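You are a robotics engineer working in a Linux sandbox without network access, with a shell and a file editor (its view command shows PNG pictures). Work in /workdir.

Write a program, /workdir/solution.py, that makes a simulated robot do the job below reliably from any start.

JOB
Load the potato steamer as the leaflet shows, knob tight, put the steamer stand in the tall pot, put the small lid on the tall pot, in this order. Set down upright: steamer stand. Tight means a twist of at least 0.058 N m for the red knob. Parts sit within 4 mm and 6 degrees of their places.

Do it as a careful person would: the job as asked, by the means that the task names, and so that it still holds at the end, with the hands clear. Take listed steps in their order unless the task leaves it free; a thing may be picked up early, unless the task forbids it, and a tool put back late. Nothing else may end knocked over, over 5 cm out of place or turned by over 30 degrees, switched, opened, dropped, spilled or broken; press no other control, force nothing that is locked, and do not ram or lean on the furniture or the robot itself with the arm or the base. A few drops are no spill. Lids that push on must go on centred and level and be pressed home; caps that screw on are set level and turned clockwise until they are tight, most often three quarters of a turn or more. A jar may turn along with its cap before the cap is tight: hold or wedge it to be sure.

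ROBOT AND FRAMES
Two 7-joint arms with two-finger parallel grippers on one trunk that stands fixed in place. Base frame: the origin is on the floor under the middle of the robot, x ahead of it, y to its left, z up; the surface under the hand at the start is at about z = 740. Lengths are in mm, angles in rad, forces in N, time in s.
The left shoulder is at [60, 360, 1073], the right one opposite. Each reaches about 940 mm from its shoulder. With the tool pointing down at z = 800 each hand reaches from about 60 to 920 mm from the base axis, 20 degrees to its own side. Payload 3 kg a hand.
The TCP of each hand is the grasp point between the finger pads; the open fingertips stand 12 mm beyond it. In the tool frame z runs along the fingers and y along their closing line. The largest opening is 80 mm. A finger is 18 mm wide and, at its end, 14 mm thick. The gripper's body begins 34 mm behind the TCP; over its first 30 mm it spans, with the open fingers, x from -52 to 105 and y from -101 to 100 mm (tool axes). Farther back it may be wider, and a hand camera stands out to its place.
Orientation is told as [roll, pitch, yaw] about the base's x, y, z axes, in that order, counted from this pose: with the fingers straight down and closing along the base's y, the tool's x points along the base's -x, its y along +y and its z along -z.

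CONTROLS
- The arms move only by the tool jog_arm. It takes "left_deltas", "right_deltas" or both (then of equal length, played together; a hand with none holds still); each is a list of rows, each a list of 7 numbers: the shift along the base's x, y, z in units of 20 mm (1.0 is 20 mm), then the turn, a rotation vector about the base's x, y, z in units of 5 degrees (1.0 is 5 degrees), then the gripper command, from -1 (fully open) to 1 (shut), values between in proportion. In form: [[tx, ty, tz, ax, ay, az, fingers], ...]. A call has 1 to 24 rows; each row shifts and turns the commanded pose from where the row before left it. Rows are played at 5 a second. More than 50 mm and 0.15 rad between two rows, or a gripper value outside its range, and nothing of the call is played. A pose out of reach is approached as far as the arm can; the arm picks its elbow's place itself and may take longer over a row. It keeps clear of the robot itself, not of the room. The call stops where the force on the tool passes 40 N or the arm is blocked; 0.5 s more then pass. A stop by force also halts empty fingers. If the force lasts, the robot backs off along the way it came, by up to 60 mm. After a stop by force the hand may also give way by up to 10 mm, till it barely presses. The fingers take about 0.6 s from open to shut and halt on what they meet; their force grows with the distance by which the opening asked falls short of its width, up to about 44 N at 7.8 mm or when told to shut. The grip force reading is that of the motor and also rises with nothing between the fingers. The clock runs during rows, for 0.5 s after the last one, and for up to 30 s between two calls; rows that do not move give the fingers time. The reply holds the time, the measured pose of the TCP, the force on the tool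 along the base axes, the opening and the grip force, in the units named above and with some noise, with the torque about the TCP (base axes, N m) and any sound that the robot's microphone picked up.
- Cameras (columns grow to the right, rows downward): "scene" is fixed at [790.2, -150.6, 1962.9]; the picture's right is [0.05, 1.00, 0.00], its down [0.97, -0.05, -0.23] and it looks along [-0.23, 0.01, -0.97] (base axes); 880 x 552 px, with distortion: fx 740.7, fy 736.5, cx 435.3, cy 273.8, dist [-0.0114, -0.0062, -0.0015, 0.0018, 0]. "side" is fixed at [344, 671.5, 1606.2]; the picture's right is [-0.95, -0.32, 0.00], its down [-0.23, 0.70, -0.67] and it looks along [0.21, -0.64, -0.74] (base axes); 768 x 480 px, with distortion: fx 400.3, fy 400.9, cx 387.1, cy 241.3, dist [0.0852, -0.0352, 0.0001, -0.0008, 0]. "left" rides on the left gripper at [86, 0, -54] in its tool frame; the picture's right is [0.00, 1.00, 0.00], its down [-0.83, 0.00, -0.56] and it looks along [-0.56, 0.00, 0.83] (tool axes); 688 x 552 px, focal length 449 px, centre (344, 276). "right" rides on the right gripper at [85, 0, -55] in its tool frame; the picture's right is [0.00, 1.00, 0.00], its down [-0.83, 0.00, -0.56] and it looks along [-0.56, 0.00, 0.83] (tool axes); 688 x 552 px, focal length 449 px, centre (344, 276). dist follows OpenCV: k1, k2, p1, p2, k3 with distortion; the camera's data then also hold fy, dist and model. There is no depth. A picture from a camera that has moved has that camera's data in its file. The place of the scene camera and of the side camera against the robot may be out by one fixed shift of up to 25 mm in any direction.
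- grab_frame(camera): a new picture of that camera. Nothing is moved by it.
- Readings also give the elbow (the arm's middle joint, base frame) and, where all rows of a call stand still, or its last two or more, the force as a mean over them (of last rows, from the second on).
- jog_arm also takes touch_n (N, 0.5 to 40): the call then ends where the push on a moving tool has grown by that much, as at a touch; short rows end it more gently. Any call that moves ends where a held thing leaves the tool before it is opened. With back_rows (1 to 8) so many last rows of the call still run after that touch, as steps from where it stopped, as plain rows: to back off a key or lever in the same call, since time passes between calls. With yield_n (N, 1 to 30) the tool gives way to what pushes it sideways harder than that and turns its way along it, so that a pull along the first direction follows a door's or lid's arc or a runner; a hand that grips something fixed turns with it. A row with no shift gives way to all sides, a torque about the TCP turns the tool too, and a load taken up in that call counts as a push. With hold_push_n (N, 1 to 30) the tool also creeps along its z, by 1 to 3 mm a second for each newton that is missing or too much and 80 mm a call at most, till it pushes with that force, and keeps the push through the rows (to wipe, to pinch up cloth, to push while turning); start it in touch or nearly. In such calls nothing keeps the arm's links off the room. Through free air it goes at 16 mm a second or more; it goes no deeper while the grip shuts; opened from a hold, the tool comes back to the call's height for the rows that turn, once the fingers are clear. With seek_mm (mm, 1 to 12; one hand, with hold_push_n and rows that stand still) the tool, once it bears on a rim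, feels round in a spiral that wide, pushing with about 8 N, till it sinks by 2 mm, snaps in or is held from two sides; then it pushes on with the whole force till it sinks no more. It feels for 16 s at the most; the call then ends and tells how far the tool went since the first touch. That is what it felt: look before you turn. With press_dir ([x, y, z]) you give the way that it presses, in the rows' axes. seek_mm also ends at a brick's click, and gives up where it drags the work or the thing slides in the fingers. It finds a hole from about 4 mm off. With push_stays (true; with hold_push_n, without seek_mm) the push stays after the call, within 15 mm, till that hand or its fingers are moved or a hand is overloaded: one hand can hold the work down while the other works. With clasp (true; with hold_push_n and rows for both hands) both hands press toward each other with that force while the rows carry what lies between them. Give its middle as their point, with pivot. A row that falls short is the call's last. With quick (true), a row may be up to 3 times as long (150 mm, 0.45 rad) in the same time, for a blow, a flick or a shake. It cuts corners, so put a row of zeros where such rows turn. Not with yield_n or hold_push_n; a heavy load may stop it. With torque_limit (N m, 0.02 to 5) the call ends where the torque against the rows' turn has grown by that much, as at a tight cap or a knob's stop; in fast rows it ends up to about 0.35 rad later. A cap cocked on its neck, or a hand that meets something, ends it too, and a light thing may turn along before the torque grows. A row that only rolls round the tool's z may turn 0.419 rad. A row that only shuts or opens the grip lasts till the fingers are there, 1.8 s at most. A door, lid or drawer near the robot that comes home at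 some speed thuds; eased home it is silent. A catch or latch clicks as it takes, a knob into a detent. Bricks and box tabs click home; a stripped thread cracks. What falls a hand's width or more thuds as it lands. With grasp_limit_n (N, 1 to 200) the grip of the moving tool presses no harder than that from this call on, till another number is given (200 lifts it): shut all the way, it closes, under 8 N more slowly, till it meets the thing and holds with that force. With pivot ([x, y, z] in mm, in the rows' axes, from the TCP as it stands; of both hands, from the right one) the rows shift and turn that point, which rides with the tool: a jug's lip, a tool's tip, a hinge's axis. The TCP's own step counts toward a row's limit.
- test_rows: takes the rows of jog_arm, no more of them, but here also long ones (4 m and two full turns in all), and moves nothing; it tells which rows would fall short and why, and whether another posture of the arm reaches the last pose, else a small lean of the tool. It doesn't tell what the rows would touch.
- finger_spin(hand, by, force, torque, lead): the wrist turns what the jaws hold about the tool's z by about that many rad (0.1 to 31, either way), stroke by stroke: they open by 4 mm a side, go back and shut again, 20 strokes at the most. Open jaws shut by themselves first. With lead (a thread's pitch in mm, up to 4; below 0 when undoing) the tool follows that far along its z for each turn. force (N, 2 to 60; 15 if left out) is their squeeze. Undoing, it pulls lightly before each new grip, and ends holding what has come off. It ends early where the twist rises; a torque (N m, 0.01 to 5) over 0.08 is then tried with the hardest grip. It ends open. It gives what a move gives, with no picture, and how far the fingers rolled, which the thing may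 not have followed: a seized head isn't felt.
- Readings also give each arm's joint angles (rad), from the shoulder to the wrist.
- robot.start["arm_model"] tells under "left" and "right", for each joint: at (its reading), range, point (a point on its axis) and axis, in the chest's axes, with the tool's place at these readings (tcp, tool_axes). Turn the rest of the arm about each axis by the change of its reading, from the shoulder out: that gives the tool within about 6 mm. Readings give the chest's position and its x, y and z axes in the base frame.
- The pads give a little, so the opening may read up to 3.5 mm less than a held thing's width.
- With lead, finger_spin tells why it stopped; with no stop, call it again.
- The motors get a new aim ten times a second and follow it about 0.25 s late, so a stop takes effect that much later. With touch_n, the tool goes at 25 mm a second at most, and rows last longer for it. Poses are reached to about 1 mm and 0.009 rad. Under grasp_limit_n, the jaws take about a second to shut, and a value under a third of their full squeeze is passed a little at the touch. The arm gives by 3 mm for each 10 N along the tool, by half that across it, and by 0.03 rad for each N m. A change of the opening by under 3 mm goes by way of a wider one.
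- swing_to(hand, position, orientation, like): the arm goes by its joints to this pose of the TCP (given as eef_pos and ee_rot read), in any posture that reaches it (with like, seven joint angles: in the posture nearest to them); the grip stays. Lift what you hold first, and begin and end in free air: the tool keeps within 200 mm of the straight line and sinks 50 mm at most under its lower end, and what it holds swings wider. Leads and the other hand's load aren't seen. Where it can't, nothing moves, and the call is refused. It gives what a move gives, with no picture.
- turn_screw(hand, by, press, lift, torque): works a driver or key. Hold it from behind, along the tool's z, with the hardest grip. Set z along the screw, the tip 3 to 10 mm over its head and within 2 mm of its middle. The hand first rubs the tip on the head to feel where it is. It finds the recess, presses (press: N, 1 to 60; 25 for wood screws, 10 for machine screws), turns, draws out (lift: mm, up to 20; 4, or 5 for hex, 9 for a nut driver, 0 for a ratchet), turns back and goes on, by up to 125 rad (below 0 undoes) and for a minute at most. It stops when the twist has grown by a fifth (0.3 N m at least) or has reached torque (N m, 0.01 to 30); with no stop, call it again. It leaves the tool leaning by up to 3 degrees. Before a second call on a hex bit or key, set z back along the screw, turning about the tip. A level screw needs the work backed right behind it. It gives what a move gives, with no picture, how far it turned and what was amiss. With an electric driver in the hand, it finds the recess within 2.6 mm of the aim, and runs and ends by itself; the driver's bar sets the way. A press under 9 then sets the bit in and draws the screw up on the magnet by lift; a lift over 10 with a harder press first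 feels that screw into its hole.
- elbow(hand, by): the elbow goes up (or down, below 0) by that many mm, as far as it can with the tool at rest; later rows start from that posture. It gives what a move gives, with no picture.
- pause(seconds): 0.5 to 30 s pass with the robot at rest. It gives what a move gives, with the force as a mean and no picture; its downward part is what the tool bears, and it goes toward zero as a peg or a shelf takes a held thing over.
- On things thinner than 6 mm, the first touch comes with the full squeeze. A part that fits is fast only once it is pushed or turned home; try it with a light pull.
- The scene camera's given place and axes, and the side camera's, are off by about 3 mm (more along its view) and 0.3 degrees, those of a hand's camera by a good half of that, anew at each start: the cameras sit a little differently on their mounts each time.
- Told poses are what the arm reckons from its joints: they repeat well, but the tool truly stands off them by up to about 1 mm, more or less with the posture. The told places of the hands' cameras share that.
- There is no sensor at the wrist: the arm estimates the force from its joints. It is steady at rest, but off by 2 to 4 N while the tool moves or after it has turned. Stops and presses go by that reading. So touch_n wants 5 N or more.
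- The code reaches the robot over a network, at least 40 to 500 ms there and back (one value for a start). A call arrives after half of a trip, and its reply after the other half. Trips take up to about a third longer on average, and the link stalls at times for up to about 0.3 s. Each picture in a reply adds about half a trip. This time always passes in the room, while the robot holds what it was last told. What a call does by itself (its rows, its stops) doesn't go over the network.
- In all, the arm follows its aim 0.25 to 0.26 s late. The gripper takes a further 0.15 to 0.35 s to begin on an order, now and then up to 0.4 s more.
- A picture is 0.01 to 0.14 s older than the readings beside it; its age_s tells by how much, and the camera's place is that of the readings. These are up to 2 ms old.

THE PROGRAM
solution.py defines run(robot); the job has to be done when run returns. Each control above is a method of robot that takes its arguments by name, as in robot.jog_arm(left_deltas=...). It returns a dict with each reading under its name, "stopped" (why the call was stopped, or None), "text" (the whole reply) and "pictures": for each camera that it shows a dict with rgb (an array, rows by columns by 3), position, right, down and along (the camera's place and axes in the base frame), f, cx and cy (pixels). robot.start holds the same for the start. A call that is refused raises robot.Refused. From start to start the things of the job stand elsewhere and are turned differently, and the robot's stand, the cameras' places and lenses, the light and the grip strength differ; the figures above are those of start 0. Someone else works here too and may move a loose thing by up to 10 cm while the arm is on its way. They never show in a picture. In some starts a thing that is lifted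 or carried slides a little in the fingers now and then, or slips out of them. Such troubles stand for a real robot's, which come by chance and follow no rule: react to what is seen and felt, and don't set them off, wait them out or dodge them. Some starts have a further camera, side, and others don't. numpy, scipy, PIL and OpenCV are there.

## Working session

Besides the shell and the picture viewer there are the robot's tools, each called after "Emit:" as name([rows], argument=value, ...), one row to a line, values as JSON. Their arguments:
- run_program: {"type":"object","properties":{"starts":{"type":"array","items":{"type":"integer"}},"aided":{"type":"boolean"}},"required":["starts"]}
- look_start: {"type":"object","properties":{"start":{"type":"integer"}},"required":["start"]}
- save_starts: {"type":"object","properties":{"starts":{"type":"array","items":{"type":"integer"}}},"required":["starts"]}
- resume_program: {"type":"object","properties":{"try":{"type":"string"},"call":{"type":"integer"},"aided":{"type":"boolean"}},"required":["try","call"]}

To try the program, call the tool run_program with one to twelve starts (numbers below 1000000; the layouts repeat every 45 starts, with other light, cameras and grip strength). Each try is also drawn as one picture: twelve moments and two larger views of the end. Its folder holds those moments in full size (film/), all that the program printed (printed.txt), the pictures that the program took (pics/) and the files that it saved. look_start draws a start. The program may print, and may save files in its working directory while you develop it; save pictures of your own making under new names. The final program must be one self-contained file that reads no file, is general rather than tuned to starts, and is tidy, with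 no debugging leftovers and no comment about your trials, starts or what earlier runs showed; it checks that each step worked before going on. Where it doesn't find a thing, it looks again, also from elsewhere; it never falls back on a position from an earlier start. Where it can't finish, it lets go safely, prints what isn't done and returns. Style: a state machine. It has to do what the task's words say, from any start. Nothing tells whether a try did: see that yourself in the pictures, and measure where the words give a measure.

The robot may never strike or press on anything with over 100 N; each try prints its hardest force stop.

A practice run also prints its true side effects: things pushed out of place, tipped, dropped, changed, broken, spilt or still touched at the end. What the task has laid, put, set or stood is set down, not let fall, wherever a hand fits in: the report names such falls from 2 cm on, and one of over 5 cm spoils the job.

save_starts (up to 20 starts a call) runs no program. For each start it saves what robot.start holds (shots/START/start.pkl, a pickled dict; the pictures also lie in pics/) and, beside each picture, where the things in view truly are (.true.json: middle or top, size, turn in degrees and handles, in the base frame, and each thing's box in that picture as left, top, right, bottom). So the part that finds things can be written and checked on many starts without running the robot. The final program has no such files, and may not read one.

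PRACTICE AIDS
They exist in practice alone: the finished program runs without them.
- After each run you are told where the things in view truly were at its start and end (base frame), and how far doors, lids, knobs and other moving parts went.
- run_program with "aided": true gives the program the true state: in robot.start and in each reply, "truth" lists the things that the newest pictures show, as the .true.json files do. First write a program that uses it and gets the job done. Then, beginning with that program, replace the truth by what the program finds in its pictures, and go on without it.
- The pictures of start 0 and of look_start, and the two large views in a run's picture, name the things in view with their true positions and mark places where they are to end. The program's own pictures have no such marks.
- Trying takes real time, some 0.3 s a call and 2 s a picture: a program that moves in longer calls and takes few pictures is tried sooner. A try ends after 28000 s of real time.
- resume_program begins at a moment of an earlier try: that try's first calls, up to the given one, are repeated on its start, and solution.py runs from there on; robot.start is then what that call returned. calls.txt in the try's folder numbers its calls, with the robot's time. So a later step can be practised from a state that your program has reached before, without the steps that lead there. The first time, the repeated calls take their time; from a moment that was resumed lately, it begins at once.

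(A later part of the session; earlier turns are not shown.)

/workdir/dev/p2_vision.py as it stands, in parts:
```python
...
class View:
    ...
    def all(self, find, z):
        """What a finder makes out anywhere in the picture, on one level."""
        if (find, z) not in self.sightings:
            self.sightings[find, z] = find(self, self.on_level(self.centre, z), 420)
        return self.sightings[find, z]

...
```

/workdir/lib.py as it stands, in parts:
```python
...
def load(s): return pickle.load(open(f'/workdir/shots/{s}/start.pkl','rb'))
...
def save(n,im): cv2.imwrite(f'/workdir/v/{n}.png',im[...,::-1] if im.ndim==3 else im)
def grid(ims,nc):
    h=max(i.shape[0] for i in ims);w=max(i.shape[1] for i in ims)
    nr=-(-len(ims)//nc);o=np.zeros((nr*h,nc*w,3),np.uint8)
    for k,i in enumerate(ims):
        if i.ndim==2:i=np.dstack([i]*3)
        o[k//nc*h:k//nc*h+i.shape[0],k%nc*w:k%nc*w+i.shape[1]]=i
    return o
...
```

Emit:
run_program(starts=[4536,4537,4538,4539,4540,4541,4542,4543,4544,4527])

```text
start 4536: the program ran to its end; ended at 928 s after 480 calls; force stops 0; side effects: none; picture: runs/045_start4536/film.png
truly, at the start (base frame, mm): steamer stand middle [478.0, 64.0, 819.0], turned 11.0 degrees; steaming plate middle [437.0, 495.0, 765.0], turned 102.0 degrees; scrubbed potato middle [350.0, -192.0, 754.0], turned 34.0 degrees; scrubbed potato middle [413.0, -164.0, 758.0], turned -86.0 degrees; scrubbed potato middle [608.0, 15.0, 754.0], turned -151.0 degrees; steaming plate middle [456.0, 256.0, 765.0], turned -88.0 degrees; scrubbed potato middle [520.0, -177.0, 758.0], turned -86.0 degrees; scrubbed potato middle [701.0, -8.0, 754.0], turned -99.0 degrees; scrubbed potato middle [481.0, -96.0, 758.0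], turned 50.0 degrees; steaming plate middle [610.0, 432.0, 765.0], turned -88.0 degrees; scrubbed potato middle [608.0, 107.0, 754.0], turned 177.0 degrees; scrubbed potato middle [669.0, 120.0, 754.0], turned -161.0 degrees; scrubbed potato middle [377.0, 49.0, 754.0], turned 89.0 degrees; red knob middle [675.0, 250.0, 757.0], turned 98.0 degrees; tall pot middle [497.0, -416.0, 824.0], turned -151.0 degrees; small lid middle [670.0, -140.0, 771.0], turned -90.0 degrees
truly, at the end (base frame, mm): steamer stand middle [496.0, -414.0, 823.0], turned -22.0 degrees; steaming plate middle [497.0, -415.0, 869.0], turned 41.0 degrees; scrubbed potato middle [469.0, -383.0, 781.0], turned 111.0 degrees; scrubbed potato middle [537.0, -405.0, 822.0], turned -123.0 degrees; scrubbed potato middle [469.0, -385.0, 864.0], turned -173.0 degrees; steaming plate middle [497.0, -415.0, 785.0], turned 162.0 degrees; scrubbed potato middle [482.0, -456.0, 822.0], turned -137.0 degrees; scrubbed potato middle [538.0, -404.0, 780.0], turned 1.0 degrees; scrubbed potato middle [466.0, -383.0, 823.0], turned 70.0 degrees; steaming plate middle [496.0, -415.0, 827.0], turned -79.0 degrees; scrubbed potato middle [540.0, -407.0, 864.0], turned 144.0 degrees; scrubbed potato middle [484.0, -455.0, 864.0], turned 163.0 degrees; scrubbed potato middle [484.0, -455.0, 781.0], turned 75.0 degrees; red knob middle [496.0, -414.0, 903.0], turned 50.0 degrees; tall pot middle [497.0, -416.0, 824.0], turned -151.0 degrees; small lid middle [499.0, -415.0, 932.0], turned -90.0 degrees
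The knob is tight, with a twist of about 0.21 N m.
The steamer is loaded and in the pot, and the lid is on.

start 4537: the program ran to its end; ended at 1088 s after 494 calls; force stops 0; side effects: none; picture: runs/045_start4537/film.png
truly, at the start (base frame, mm): steamer stand middle [408.0, 55.0, 819.0], turned -109.0 degrees; steaming plate middle [448.0, 427.0, 765.0], turned -83.0 degrees; scrubbed potato middle [536.0, 35.0, 754.0], turned 104.0 degrees; scrubbed potato middle [408.0, -63.0, 758.0], turned -69.0 degrees; scrubbed potato middle [397.0, -196.0, 758.0], turned 144.0 degrees; steaming plate middle [467.0, 258.0, 765.0], turned -83.0 degrees; scrubbed potato middle [525.0, -23.0, 754.0], turned 90.0 degrees; scrubbed potato middle [689.0, 22.0, 754.0], turned 45.0 degrees; scrubbed potato middle [464.0, -181.0, 758.0], turned -35.0 degrees; steaming plate middle [607.0, 445.0, 765.0], turned -83.0 degrees; scrubbed potato middle [517.0, -78.0, 758.0], turned 12.0 degrees; scrubbed potato middle [623.0, 29.0, 754.0], turned 174.0 degrees; scrubbed potato middle [516.0, -182.0, 758.0], turned 106.0 degrees; red knob middle [578.0, 206.0, 757.0], turned 13.0 degrees; tall pot middle [505.0, -346.0, 824.0], turned -89.0 degrees; small lid middle [670.0, -140.0, 771.0], turned -90.0 degrees
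truly, at the end (base frame, mm): steamer stand middle [504.0, -348.0, 823.0], turned -140.0 degrees; steaming plate middle [504.0, -348.0, 827.0], turned -62.0 degrees; scrubbed potato middle [542.0, -328.0, 864.0], turned 74.0 degrees; scrubbed potato middle [504.0, -392.0, 781.0], turned -61.0 degrees; scrubbed potato middle [542.0, -327.0, 822.0], turned 111.0 degrees; steaming plate middle [504.0, -348.0, 785.0], turned 178.0 degrees; scrubbed potato middle [500.0, -389.0, 822.0], turned 57.0 degrees; scrubbed potato middle [467.0, -324.0, 781.0], turned 6.0 degrees; scrubbed potato middle [543.0, -329.0, 781.0], turned -96.0 degrees; steaming plate middle [504.0, -348.0, 869.0], turned -62.0 degrees; scrubbed potato middle [501.0, -391.0, 864.0], turned -26.0 degrees; scrubbed potato middle [468.0, -326.0, 864.0], turned 113.0 degrees; scrubbed potato middle [465.0, -327.0, 822.0], turned 159.0 degrees; red knob middle [504.0, -348.0, 903.0], turned 119.0 degrees; tall pot middle [505.0, -346.0, 824.0], turned -89.0 degrees; small lid middle [505.0, -347.0, 932.0], turned -90.0 degrees
Could not take a potato: the fingers met something beside the potato.
The knob is tight, with a twist of about 0.14 N m.
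The steamer is loaded and in the pot, and the lid is on.

start 4538: the program ran to its end; ended at 1175 s after 580 calls; force stops 0; side effects: none; picture: runs/045_start4538/film.png
truly, at the start (base frame, mm): steamer stand middle [747.0, -33.0, 819.0], turned -77.0 degrees; steaming plate middle [645.0, 334.0, 765.0], turned -10.0 degrees; scrubbed potato middle [853.0, -26.0, 754.0], turned -75.0 degrees; scrubbed potato middle [558.0, -356.0, 754.0], turned 124.0 degrees; scrubbed potato middle [574.0, 11.0, 754.0], turned 73.0 degrees; steaming plate middle [667.0, 153.0, 765.0], turned -90.0 degrees; scrubbed potato middle [636.0, 24.0, 754.0], turned -94.0 degrees; scrubbed potato middle [632.0, -60.0, 754.0], turned 80.0 degrees; scrubbed potato middle [609.0, -285.0, 758.0], turned -36.0 degrees; steaming plate middle [844.0, 284.0, 765.0], turned -85.0 degrees; scrubbed potato middle [635.0, -122.0, 754.0], turned -76.0 degrees; scrubbed potato middle [712.0, -225.0, 758.0], turned 59.0 degrees; scrubbed potato middle [561.0, -120.0, 754.0], turned -31.0 degrees; red knob middle [771.0, 139.0, 757.0], turned -99.0 degrees; tall pot middle [809.0, -501.0, 824.0], turned -59.0 degrees; small lid middle [870.0, -240.0, 771.0], turned -90.0 degrees
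truly, at the end (base frame, mm): steamer stand middle [810.0, -502.0, 823.0], turned -109.0 degrees; steaming plate middle [809.0, -501.0, 827.0], turned 175.0 degrees; scrubbed potato middle [774.0, -478.0, 781.0], turned 173.0 degrees; scrubbed potato middle [848.0, -483.0, 864.0], turned 3.0 degrees; scrubbed potato middle [773.0, -476.0, 823.0], turned -51.0 degrees; steaming plate middle [809.0, -502.0, 785.0], turned 177.0 degrees; scrubbed potato middle [848.0, -481.0, 781.0], turned -106.0 degrees; scrubbed potato middle [806.0, -545.0, 781.0], turned -33.0 degrees; scrubbed potato middle [774.0, -477.0, 864.0], turned 41.0 degrees; steaming plate middle [810.0, -501.0, 869.0], turned 175.0 degrees; scrubbed potato middle [807.0, -543.0, 823.0], turned -101.0 degrees; scrubbed potato middle [806.0, -543.0, 864.0], turned -56.0 degrees; scrubbed potato middle [845.0, -483.0, 823.0], turned 52.0 degrees; red knob middle [810.0, -502.0, 903.0], turned 68.0 degrees; tall pot middle [809.0, -501.0, 824.0], turned -59.0 degrees; small lid middle [811.0, -500.0, 932.0], turned -91.0 degrees
Could not take the knob: the knob is not where it was expected.
The knob is tight, with a twist of about 0.11 N m.
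The steamer is loaded and in the pot, and the lid is on.

start 4539: the program ran to its end; ended at 908 s after 427 calls; force stops 0; side effects: none; picture: runs/045_start4539/film.png
truly, at the start (base frame, mm): steamer stand middle [629.0, 60.0, 819.0], turned 132.0 degrees; steaming plate middle [460.0, 415.0, 765.0], turned -90.0 degrees; scrubbed potato middle [439.0, 108.0, 754.0], turned 32.0 degrees; scrubbed potato middle [408.0, -125.0, 758.0], turned 137.0 degrees; scrubbed potato middle [408.0, -177.0, 758.0], turned -176.0 degrees; steaming plate middle [498.0, 247.0, 765.0], turned 86.0 degrees; scrubbed potato middle [369.0, 114.0, 754.0], turned 149.0 degrees; scrubbed potato middle [367.0, -242.0, 754.0], turned 88.0 degrees; scrubbed potato middle [525.0, -61.0, 758.0], turned -19.0 degrees; steaming plate middle [638.0, 430.0, 765.0], turned -5.0 degrees; scrubbed potato middle [385.0, -7.0, 754.0], turned 140.0 degrees; scrubbed potato middle [462.0, -83.0, 758.0], turned -89.0 degrees; scrubbed potato middle [512.0, -177.0, 758.0], turned 106.0 degrees; red knob middle [689.0, 204.0, 757.0], turned 169.0 degrees; tall pot middle [559.0, -382.0, 824.0], turned -79.0 degrees; small lid middle [670.0, -140.0, 771.0], turned -90.0 degrees
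truly, at the end (base frame, mm): steamer stand middle [559.0, -382.0, 823.0], turned 130.0 degrees; steaming plate middle [560.0, -382.0, 869.0], turned -37.0 degrees; scrubbed potato middle [587.0, -347.0, 822.0], turned 30.0 degrees; scrubbed potato middle [577.0, -422.0, 864.0], turned 70.0 degrees; scrubbed potato middle [517.0, -375.0, 781.0], turned -104.0 degrees; steaming plate middle [560.0, -382.0, 785.0], turned 82.0 degrees; scrubbed potato middle [586.0, -347.0, 864.0], turned -166.0 degrees; scrubbed potato middle [584.0, -347.0, 780.0], turned 72.0 degrees; scrubbed potato middle [574.0, -424.0, 780.0], turned -23.0 degrees; steaming plate middle [560.0, -382.0, 827.0], turned -42.0 degrees; scrubbed potato middle [518.0, -376.0, 864.0], turned -146.0 degrees; scrubbed potato middle [573.0, -421.0, 823.0], turned -92.0 degrees; scrubbed potato middle [519.0, -374.0, 822.0], turned -173.0 degrees; red knob middle [559.0, -382.0, 903.0], turned -101.0 degrees; tall pot middle [559.0, -382.0, 824.0], turned -79.0 degrees; small lid middle [562.0, -382.0, 932.0], turned -89.0 degrees
The knob is tight, with a twist of about 0.18 N m.
The steamer is loaded and in the pot, and the lid is on.

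start 4540: the program ran to its end; ended at 966 s after 488 calls; force stops 0; side effects: none; picture: runs/045_start4540/film.png
truly, at the start (base frame, mm): steamer stand middle [773.0, 55.0, 819.0], turned -5.0 degrees; steaming plate middle [547.0, 400.0, 765.0], turned -86.0 degrees; scrubbed potato middle [586.0, -192.0, 758.0], turned 176.0 degrees; scrubbed potato middle [454.0, -180.0, 754.0], turned -95.0 degrees; scrubbed potato middle [657.0, -10.0, 754.0], turned 107.0 degrees; steaming plate middle [557.0, 230.0, 765.0], turned -86.0 degrees; scrubbed potato middle [504.0, 104.0, 754.0], turned -172.0 degrees; scrubbed potato middle [526.0, 6.0, 754.0], turned 61.0 degrees; scrubbed potato middle [670.0, -160.0, 754.0], turned -145.0 degrees; steaming plate middle [708.0, 386.0, 765.0], turned -85.0 degrees; scrubbed potato middle [573.0, -85.0, 758.0], turned 37.0 degrees; scrubbed potato middle [731.0, -373.0, 754.0], turned -46.0 degrees; scrubbed potato middle [611.0, 90.0, 754.0], turned -56.0 degrees; red knob middle [744.0, 281.0, 757.0], turned -23.0 degrees; tall pot middle [531.0, -416.0, 824.0], turned -172.0 degrees; small lid middle [843.0, -180.0, 771.0], turned -44.0 degrees
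truly, at the end (base frame, mm): steamer stand middle [529.0, -417.0, 823.0], turned 31.0 degrees; steaming plate middle [530.0, -417.0, 869.0], turned 8.0 degrees; scrubbed potato middle [570.0, -436.0, 822.0], turned 40.0 degrees; scrubbed potato middle [495.0, -443.0, 864.0], turned -63.0 degrees; scrubbed potato middle [524.0, -371.0, 780.0], turned 171.0 degrees; steaming plate middle [529.0, -417.0, 785.0], turned 8.0 degrees; scrubbed potato middle [499.0, -443.0, 823.0], turned -88.0 degrees; scrubbed potato middle [568.0, -431.0, 780.0], turned 29.0 degrees; scrubbed potato middle [568.0, -434.0, 864.0], turned 124.0 degrees; steaming plate middle [529.0, -417.0, 827.0], turned -112.0 degrees; scrubbed potato middle [523.0, -375.0, 823.0], turned 103.0 degrees; scrubbed potato middle [524.0, -374.0, 864.0], turned -125.0 degrees; scrubbed potato middle [497.0, -441.0, 781.0], turned -60.0 degrees; red knob middle [529.0, -417.0, 903.0], turned -9.0 degrees; tall pot middle [531.0, -416.0, 824.0], turned -172.0 degrees; small lid middle [530.0, -414.0, 932.0], turned 37.0 degrees
The knob is tight, with a twist of about 0.18 N m.
The steamer is loaded and in the pot, and the lid is on.

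start 4541: the program ran to its end; ended at 1216 s after 564 calls; force stops 0; side effects: none; picture: runs/045_start4541/film.png
truly, at the start (base frame, mm): steamer stand middle [805.0, 71.0, 819.0], turned -112.0 degrees; steaming plate middle [671.0, 425.0, 765.0], turned -88.0 degrees; scrubbed potato middle [650.0, 114.0, 754.0], turned -139.0 degrees; scrubbed potato middle [584.0, 67.0, 754.0], turned 167.0 degrees; scrubbed potato middle [642.0, 9.0, 754.0], turned 52.0 degrees; steaming plate middle [677.0, 256.0, 765.0], turned -88.0 degrees; scrubbed potato middle [572.0, -257.0, 754.0], turned 21.0 degrees; scrubbed potato middle [646.0, -95.0, 758.0], turned 84.0 degrees; scrubbed potato middle [604.0, -168.0, 758.0], turned 73.0 degrees; steaming plate middle [831.0, 431.0, 765.0], turned -88.0 degrees; scrubbed potato middle [698.0, -163.0, 758.0], turned -113.0 degrees; scrubbed potato middle [656.0, -238.0, 754.0], turned 40.0 degrees; scrubbed potato middle [576.0, 0.0, 754.0], turned 58.0 degrees; red knob middle [881.0, 253.0, 757.0], turned 124.0 degrees; tall pot middle [768.0, -410.0, 824.0], turned 70.0 degrees; small lid middle [870.0, -140.0, 771.0], turned -90.0 degrees
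truly, at the end (base frame, mm): steamer stand middle [770.0, -411.0, 823.0], turned -118.0 degrees; steaming plate middle [769.0, -411.0, 827.0], turned -158.0 degrees; scrubbed potato middle [728.0, -404.0, 780.0], turned -176.0 degrees; scrubbed potato middle [789.0, -451.0, 780.0], turned 108.0 degrees; scrubbed potato middle [798.0, -377.0, 780.0], turned 103.0 degrees; steaming plate middle [770.0, -411.0, 785.0], turned -36.0 degrees; scrubbed potato middle [787.0, -450.0, 822.0], turned -68.0 degrees; scrubbed potato middle [726.0, -408.0, 822.0], turned 144.0 degrees; scrubbed potato middle [726.0, -408.0, 864.0], turned 151.0 degrees; steaming plate middle [769.0, -411.0, 869.0], turned 86.0 degrees; scrubbed potato middle [787.0, -449.0, 864.0], turned 155.0 degrees; scrubbed potato middle [794.0, -376.0, 864.0], turned 133.0 degrees; scrubbed potato middle [796.0, -379.0, 823.0], turned 74.0 degrees; red knob middle [770.0, -411.0, 903.0], turned 44.0 degrees; tall pot middle [768.0, -410.0, 824.0], turned 70.0 degrees; small lid middle [768.0, -412.0, 932.0], turned -150.0 degrees
Could not take a plate: the fingers shut to 0 mm, not 18 mm.
The knob is tight, with a twist of about 0.21 N m.
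The steamer is loaded and in the pot, and the lid is on.

start 4542: the program ran to its end; ended at 964 s after 526 calls; force stops 0; side effects: none; picture: runs/045_start4542/film.png
truly, at the start (base frame, mm): steamer stand middle [629.0, 10.0, 819.0], turned 119.0 degrees; steaming plate middle [510.0, 365.0, 765.0], turned -90.0 degrees; scrubbed potato middle [555.0, -113.0, 758.0], turned 168.0 degrees; scrubbed potato middle [453.0, -44.0, 754.0], turned 30.0 degrees; scrubbed potato middle [441.0, -110.0, 758.0], turned -45.0 degrees; steaming plate middle [510.0, 195.0, 765.0], turned -90.0 degrees; scrubbed potato middle [515.0, -53.0, 754.0], turned -87.0 degrees; scrubbed potato middle [405.0, -234.0, 754.0], turned -90.0 degrees; scrubbed potato middle [577.0, -278.0, 754.0], turned -60.0 degrees; steaming plate middle [670.0, 365.0, 765.0], turned -90.0 degrees; scrubbed potato middle [413.0, -295.0, 754.0], turned 69.0 degrees; scrubbed potato middle [752.0, 1.0, 754.0], turned 18.0 degrees; scrubbed potato middle [438.0, 15.0, 754.0], turned -30.0 degrees; red knob middle [758.0, 54.0, 753.0], turned -142.0 degrees; tall pot middle [609.0, -445.0, 824.0], turned 108.0 degrees; small lid middle [720.0, -190.0, 771.0], turned -90.0 degrees
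truly, at the end (base frame, mm): steamer stand middle [608.0, -446.0, 823.0], turned 85.0 degrees; steaming plate middle [608.0, -445.0, 869.0], turned -64.0 degrees; scrubbed potato middle [573.0, -420.0, 781.0], turned 125.0 degrees; scrubbed potato middle [603.0, -489.0, 822.0], turned -16.0 degrees; scrubbed potato middle [606.0, -488.0, 864.0], turned -105.0 degrees; steaming plate middle [608.0, -445.0, 785.0], turned -65.0 degrees; scrubbed potato middle [648.0, -427.0, 781.0], turned -42.0 degrees; scrubbed potato middle [571.0, -422.0, 823.0], turned 6.0 degrees; scrubbed potato middle [573.0, -421.0, 864.0], turned 34.0 degrees; steaming plate middle [607.0, -446.0, 827.0], turned 175.0 degrees; scrubbed potato middle [648.0, -429.0, 823.0], turned 130.0 degrees; scrubbed potato middle [605.0, -488.0, 781.0], turned 25.0 degrees; scrubbed potato middle [647.0, -425.0, 864.0], turned -46.0 degrees; red knob middle [608.0, -446.0, 903.0], turned 76.0 degrees; tall pot middle [609.0, -445.0, 824.0], turned 108.0 degrees; small lid middle [609.0, -445.0, 932.0], turned -90.0 degrees
Could not move the knob to where it can be gripped from above: the fingers met something beside the knob.
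The knob is tight, with a twist of about 0.37 N m.
The steamer is loaded and in the pot, and the lid is on.

start 4543: the program ran to its end; ended at 979 s after 454 calls; force stops 0; side effects: none; picture: runs/045_start4543/film.png
truly, at the start (base frame, mm): steamer stand middle [650.0, 50.0, 819.0], turned -93.0 degrees; steaming plate middle [541.0, 417.0, 765.0], turned -81.0 degrees; scrubbed potato middle [615.0, -245.0, 754.0], turned -16.0 degrees; scrubbed potato middle [517.0, -23.0, 754.0], turned 94.0 degrees; scrubbed potato middle [466.0, 15.0, 754.0], turned -145.0 degrees; steaming plate middle [611.0, 240.0, 765.0], turned -78.0 degrees; scrubbed potato middle [785.0, 19.0, 754.0], turned 125.0 degrees; scrubbed potato middle [469.0, -245.0, 754.0], turned 99.0 degrees; scrubbed potato middle [621.0, -124.0, 758.0], turned 104.0 degrees; steaming plate middle [725.0, 438.0, 765.0], turned -86.0 degrees; scrubbed potato middle [612.0, -73.0, 758.0], turned 12.0 degrees; scrubbed potato middle [804.0, 82.0, 754.0], turned -170.0 degrees; scrubbed potato middle [488.0, 96.0, 754.0], turned -54.0 degrees; red knob middle [731.0, 202.0, 757.0], turned -100.0 degrees; tall pot middle [636.0, -443.0, 824.0], turned -43.0 degrees; small lid middle [770.0, -140.0, 771.0], turned -90.0 degrees
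truly, at the end (base frame, mm): steamer stand middle [636.0, -444.0, 823.0], turned -123.0 degrees; steaming plate middle [636.0, -444.0, 827.0], turned -60.0 degrees; scrubbed potato middle [597.0, -422.0, 864.0], turned 23.0 degrees; scrubbed potato middle [597.0, -422.0, 822.0], turned 25.0 degrees; scrubbed potato middle [672.0, -419.0, 864.0], turned -155.0 degrees; steaming plate middle [636.0, -445.0, 785.0], turned -61.0 degrees; scrubbed potato middle [601.0, -424.0, 781.0], turned 46.0 degrees; scrubbed potato middle [636.0, -486.0, 864.0], turned 40.0 degrees; scrubbed potato middle [674.0, -422.0, 822.0], turned 97.0 degrees; steaming plate middle [636.0, -444.0, 869.0], turned -178.0 degrees; scrubbed potato middle [636.0, -488.0, 823.0], turned -15.0 degrees; scrubbed potato middle [636.0, -486.0, 781.0], turned -159.0 degrees; scrubbed potato middle [674.0, -423.0, 781.0], turned -93.0 degrees; red knob middle [636.0, -444.0, 903.0], turned -39.0 degrees; tall pot middle [636.0, -443.0, 824.0], turned -43.0 degrees; small lid middle [637.0, -443.0, 932.0], turned -90.0 degrees
The knob is tight, with a twist of about 0.18 N m.
The steamer is loaded and in the pot, and the lid is on.

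start 4544: the program ran to its end; ended at 1109 s after 474 calls; force stops 0; side effects: none; picture: runs/045_start4544/film.png
truly, at the start (base frame, mm): steamer stand middle [611.0, -36.0, 819.0], turned -95.0 degrees; steaming plate middle [610.0, 315.0, 765.0], turned -90.0 degrees; scrubbed potato middle [595.0, -183.0, 758.0], turned 2.0 degrees; scrubbed potato middle [508.0, -218.0, 754.0], turned 12.0 degrees; scrubbed potato middle [558.0, -277.0, 758.0], turned -176.0 degrees; steaming plate middle [610.0, 145.0, 765.0], turned -90.0 degrees; scrubbed potato middle [659.0, -221.0, 758.0], turned 174.0 degrees; scrubbed potato middle [794.0, -41.0, 754.0], turned -13.0 degrees; scrubbed potato middle [610.0, -277.0, 758.0], turned -35.0 degrees; steaming plate middle [770.0, 315.0, 765.0], turned -90.0 degrees; scrubbed potato middle [716.0, 6.0, 754.0], turned 109.0 degrees; scrubbed potato middle [490.0, -139.0, 754.0], turned 42.0 degrees; scrubbed potato middle [675.0, -289.0, 758.0], turned 104.0 degrees; red knob middle [799.0, 81.0, 757.0], turned -75.0 degrees; tall pot middle [698.0, -495.0, 824.0], turned 63.0 degrees; small lid middle [820.0, -240.0, 771.0], turned -90.0 degrees
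truly, at the end (base frame, mm): steamer stand middle [697.0, -494.0, 823.0], turned -110.0 degrees; steaming plate middle [698.0, -494.0, 827.0], turned -166.0 degrees; scrubbed potato middle [730.0, -462.0, 822.0], turned -10.0 degrees; scrubbed potato middle [659.0, -482.0, 822.0], turned 126.0 degrees; scrubbed potato middle [709.0, -535.0, 823.0], turned 102.0 degrees; steaming plate middle [698.0, -494.0, 785.0], turned -44.0 degrees; scrubbed potato middle [710.0, -537.0, 864.0], turned 160.0 degrees; scrubbed potato middle [709.0, -536.0, 780.0], turned 30.0 degrees; scrubbed potato middle [727.0, -461.0, 864.0], turned -63.0 degrees; steaming plate middle [698.0, -494.0, 869.0], turned -163.0 degrees; scrubbed potato middle [658.0, -482.0, 780.0], turned -120.0 degrees; scrubbed potato middle [727.0, -464.0, 780.0], turned 133.0 degrees; scrubbed potato middle [655.0, -485.0, 864.0], turned 71.0 degrees; red knob middle [697.0, -494.0, 903.0], turned 8.0 degrees; tall pot middle [698.0, -495.0, 824.0], turned 63.0 degrees; small lid middle [698.0, -493.0, 932.0], turned -90.0 degrees
The knob is tight, with a twist of about 0.09 N m.
The steamer is loaded and in the pot, and the lid is on.

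start 4527: the program ran to its end; ended at 1188 s after 491 calls; force stops 0; side effects: none; picture: runs/045_start4527/film.png
truly, at the start (base frame, mm): steamer stand middle [760.0, 66.0, 819.0], turned -130.0 degrees; steaming plate middle [611.0, 429.0, 765.0], turned -92.0 degrees; scrubbed potato middle [691.0, -224.0, 754.0], turned 11.0 degrees; scrubbed potato middle [545.0, -173.0, 758.0], turned 124.0 degrees; scrubbed potato middle [604.0, 82.0, 754.0], turned 122.0 degrees; steaming plate middle [607.0, 259.0, 765.0], turned -92.0 degrees; scrubbed potato middle [569.0, 23.0, 754.0], turned 10.0 degrees; scrubbed potato middle [581.0, -318.0, 754.0], turned 53.0 degrees; scrubbed potato middle [583.0, -237.0, 754.0], turned -101.0 degrees; steaming plate middle [771.0, 425.0, 765.0], turned -92.0 degrees; scrubbed potato middle [507.0, 34.0, 754.0], turned 30.0 degrees; scrubbed potato middle [658.0, -68.0, 758.0], turned -48.0 degrees; scrubbed potato middle [505.0, -238.0, 754.0], turned -145.0 degrees; red knob middle [533.0, 115.0, 753.0], turned -173.0 degrees; tall pot middle [760.0, -413.0, 824.0], turned -169.0 degrees; small lid middle [820.0, -140.0, 771.0], turned -90.0 degrees
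truly, at the end (base frame, mm): steamer stand middle [760.0, -414.0, 823.0], turned -140.0 degrees; steaming plate middle [760.0, -413.0, 869.0], turned -38.0 degrees; scrubbed potato middle [785.0, -380.0, 864.0], turned 106.0 degrees; scrubbed potato middle [717.0, -406.0, 864.0], turned 120.0 degrees; scrubbed potato middle [787.0, -381.0, 781.0], turned 160.0 degrees; steaming plate middle [760.0, -413.0, 785.0], turned -40.0 degrees; scrubbed potato middle [717.0, -406.0, 823.0], turned -48.0 degrees; scrubbed potato middle [717.0, -406.0, 780.0], turned 103.0 degrees; scrubbed potato middle [776.0, -453.0, 864.0], turned -165.0 degrees; steaming plate middle [760.0, -413.0, 827.0], turned -162.0 degrees; scrubbed potato middle [775.0, -453.0, 823.0], turned -63.0 degrees; scrubbed potato middle [789.0, -381.0, 822.0], turned -60.0 degrees; scrubbed potato middle [775.0, -456.0, 781.0], turned 115.0 degrees; red knob middle [760.0, -414.0, 903.0], turned 148.0 degrees; tall pot middle [760.0, -413.0, 824.0], turned -169.0 degrees; small lid middle [760.0, -413.0, 932.0], turned -80.0 degrees
The knob is tight, with a twist of about 0.24 N m.
The steamer is loaded and in the pot, and the lid is on.
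```

```bash
cd /workdir && cat > dev/chk.py <<'E'
import sys,numpy as np
for l in sys.stdin:
    name,*tiers=l.split('|'); o=[];ys=[]
    for t in tiers:
        v=np.array(t.split(),float); a=np.radians(v[2]+90+np.array([0,120,240])); C=v[:2]+43*np.c_[np.cos(a),np.sin(a)]
        D=np.linalg.norm(C[:,None]-v[3:].reshape(3,2),axis=2); o+=list(D.min(1)); ys.append(v[2])
    print(name,'worst potato %.1f mm'%max(o),'plate twist %.0f deg'%max(abs((a-b+60)%120-60) for a in ys for b in ys))
E
python3 dev/chk.py <<'E'
4536|497 -415 162 469 -383 538 -404 484 -455|496 -415 -79 537 -405 482 -456 466 -383|497 -415 41 469 -385 540 -407 484 -455
4537|504 -348 178 504 -392 467 -324 543 -329|504 -348 -62 542 -327 500 -389 465 -327|504 -348 -62 542 -328 501 -391 468 -326
4538|809 -502 177 774 -478 848 -481 806 -545|809 -501 175 773 -476 807 -543 845 -483|810 -501 175 848 -483 774 -477 806 -543
4539|560 -382 82 517 -375 584 -347 574 -424|560 -382 -42 587 -347 573 -421 519 -374|560 -382 -37 577 -422 586 -347 518 -376
4540|529 -417 8 524 -371 568 -431 497 -441|529 -417 -112 570 -436 499 -443 523 -375|530 -417 8 495 -443 568 -434 524 -374
4541|770 -411 -36 728 -404 789 -451 798 -377|769 -411 -158 787 -450 726 -408 796 -379|769 -411 86 726 -408 787 -449 794 -376
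4542|608 -445 -65 573 -420 648 -427 605 -488|607 -446 175 603 -489 571 -422 648 -429|608 -445 -64 606 -488 573 -421 647 -425
4543|636 -445 -61 601 -424 636 -486 674 -423|636 -444 -60 597 -422 674 -422 636 -488|636 -444 -178 597 -422 672 -419 636 -486
4544|698 -494 -44 709 -536 658 -482 727 -464|698 -494 -166 730 -462 659 -482 709 -535|698 -494 -163 710 -537 727 -461 655 -485
4527|760 -413 -40 787 -381 717 -406 775 -456|760 -413 -162 717 -406 775 -453 789 -381|760 -413 -38 785 -380 717 -406 776 -453
E
sed -n 1,75p runs/045_start4541/calls.txt | grep -c grab; python3 - <<'E'
import sys;sys.path.insert(0,'/workdir')
from lib import *
fs=sorted(glob.glob('/workdir/runs/045_start4541/pics/*.png'))[4:]
print([(os.path.basename(f)[:5],*[int(x) for x in json.load(open(f[:-3]+'json'))['position']]) for f in fs[12:30]])
E
```

```text
4536 worst potato 2.5 mm plate twist 1 deg
4537 worst potato 3.2 mm plate twist 0 deg
4538 worst potato 3.0 mm plate twist 2 deg
4539 worst potato 3.5 mm plate twist 5 deg
4540 worst potato 3.9 mm plate twist 0 deg
4541 worst potato 3.0 mm plate twist 4 deg
4542 worst potato 2.3 mm plate twist 1 deg
4543 worst potato 2.3 mm plate twist 3 deg
4544 worst potato 2.4 mm plate twist 3 deg
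4527 worst potato 2.6 mm plate twist 4 deg
19
[('046_l', 803, 69, 1080), ('050_l', 583, 68, 1096), ('055_l', 660, 240, 1019), ('064_l', 805, 70, 1129), ('075_l', 804, 69, 1051), ('078_l', 583, 69, 1097), ('083_l', 803, 317, 852), ('098_l', 805, 69, 1049), ('103_l', 656, 161, 917), ('111_l', 793, 109, 1039), ('119_l', 804, 69, 1049), ('122_l', 584, 68, 1098), ('128_l', 706, 85, 850), ('135_l', 773, 196, 1008), ('143_l', 806, 70, 1049), ('148_l', 583, 69, 1096), ('151_l', 707, 51, 995), ('165_l', 627, 53, 1033)]
```

```bash
cd /workdir && cat > dev/sb.py <<'E'
import sys;sys.path.insert(0,'/workdir')
from lib import *
ims=[]
for r in sys.argv[1:]:
    fs=sorted(glob.glob(f'/workdir/runs/{r}/pics/*.png'))[4:]; J=[json.load(open(f[:-3]+'json')) for f in fs]
    isS=[j['position'][2]>1195 and abs(j['right'][1]-1)<.01 for j in J]
    for i in range(12,len(fs)-4):
        if all(isS[i:i+4]) and not isS[i-1]:
            p=np.array(J[i-1]['position'])[:2]; k=min(range(i,i+8),key=lambda k:np.linalg.norm(np.array(J[k]['position'])[:2]+(60,0)-p))
            for n in(i-2,i-1,k):
                im=cv2.imread(fs[n])[...,::-1].copy(); cv2.putText(im,r[9:]+' '+os.path.basename(fs[n])+str([int(x) for x in J[n]['position']]),(5,25),0,.8,(255,0,255),2); ims.append(im)
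save('a',cv2.resize(grid(ims,3),None,fx=.5,fy=.5,interpolation=cv2.INTER_AREA))
E
python3 dev/sb.py 045_start4541 045_start4538 045_start4537 045_start4542
```

```text
(no output)
```

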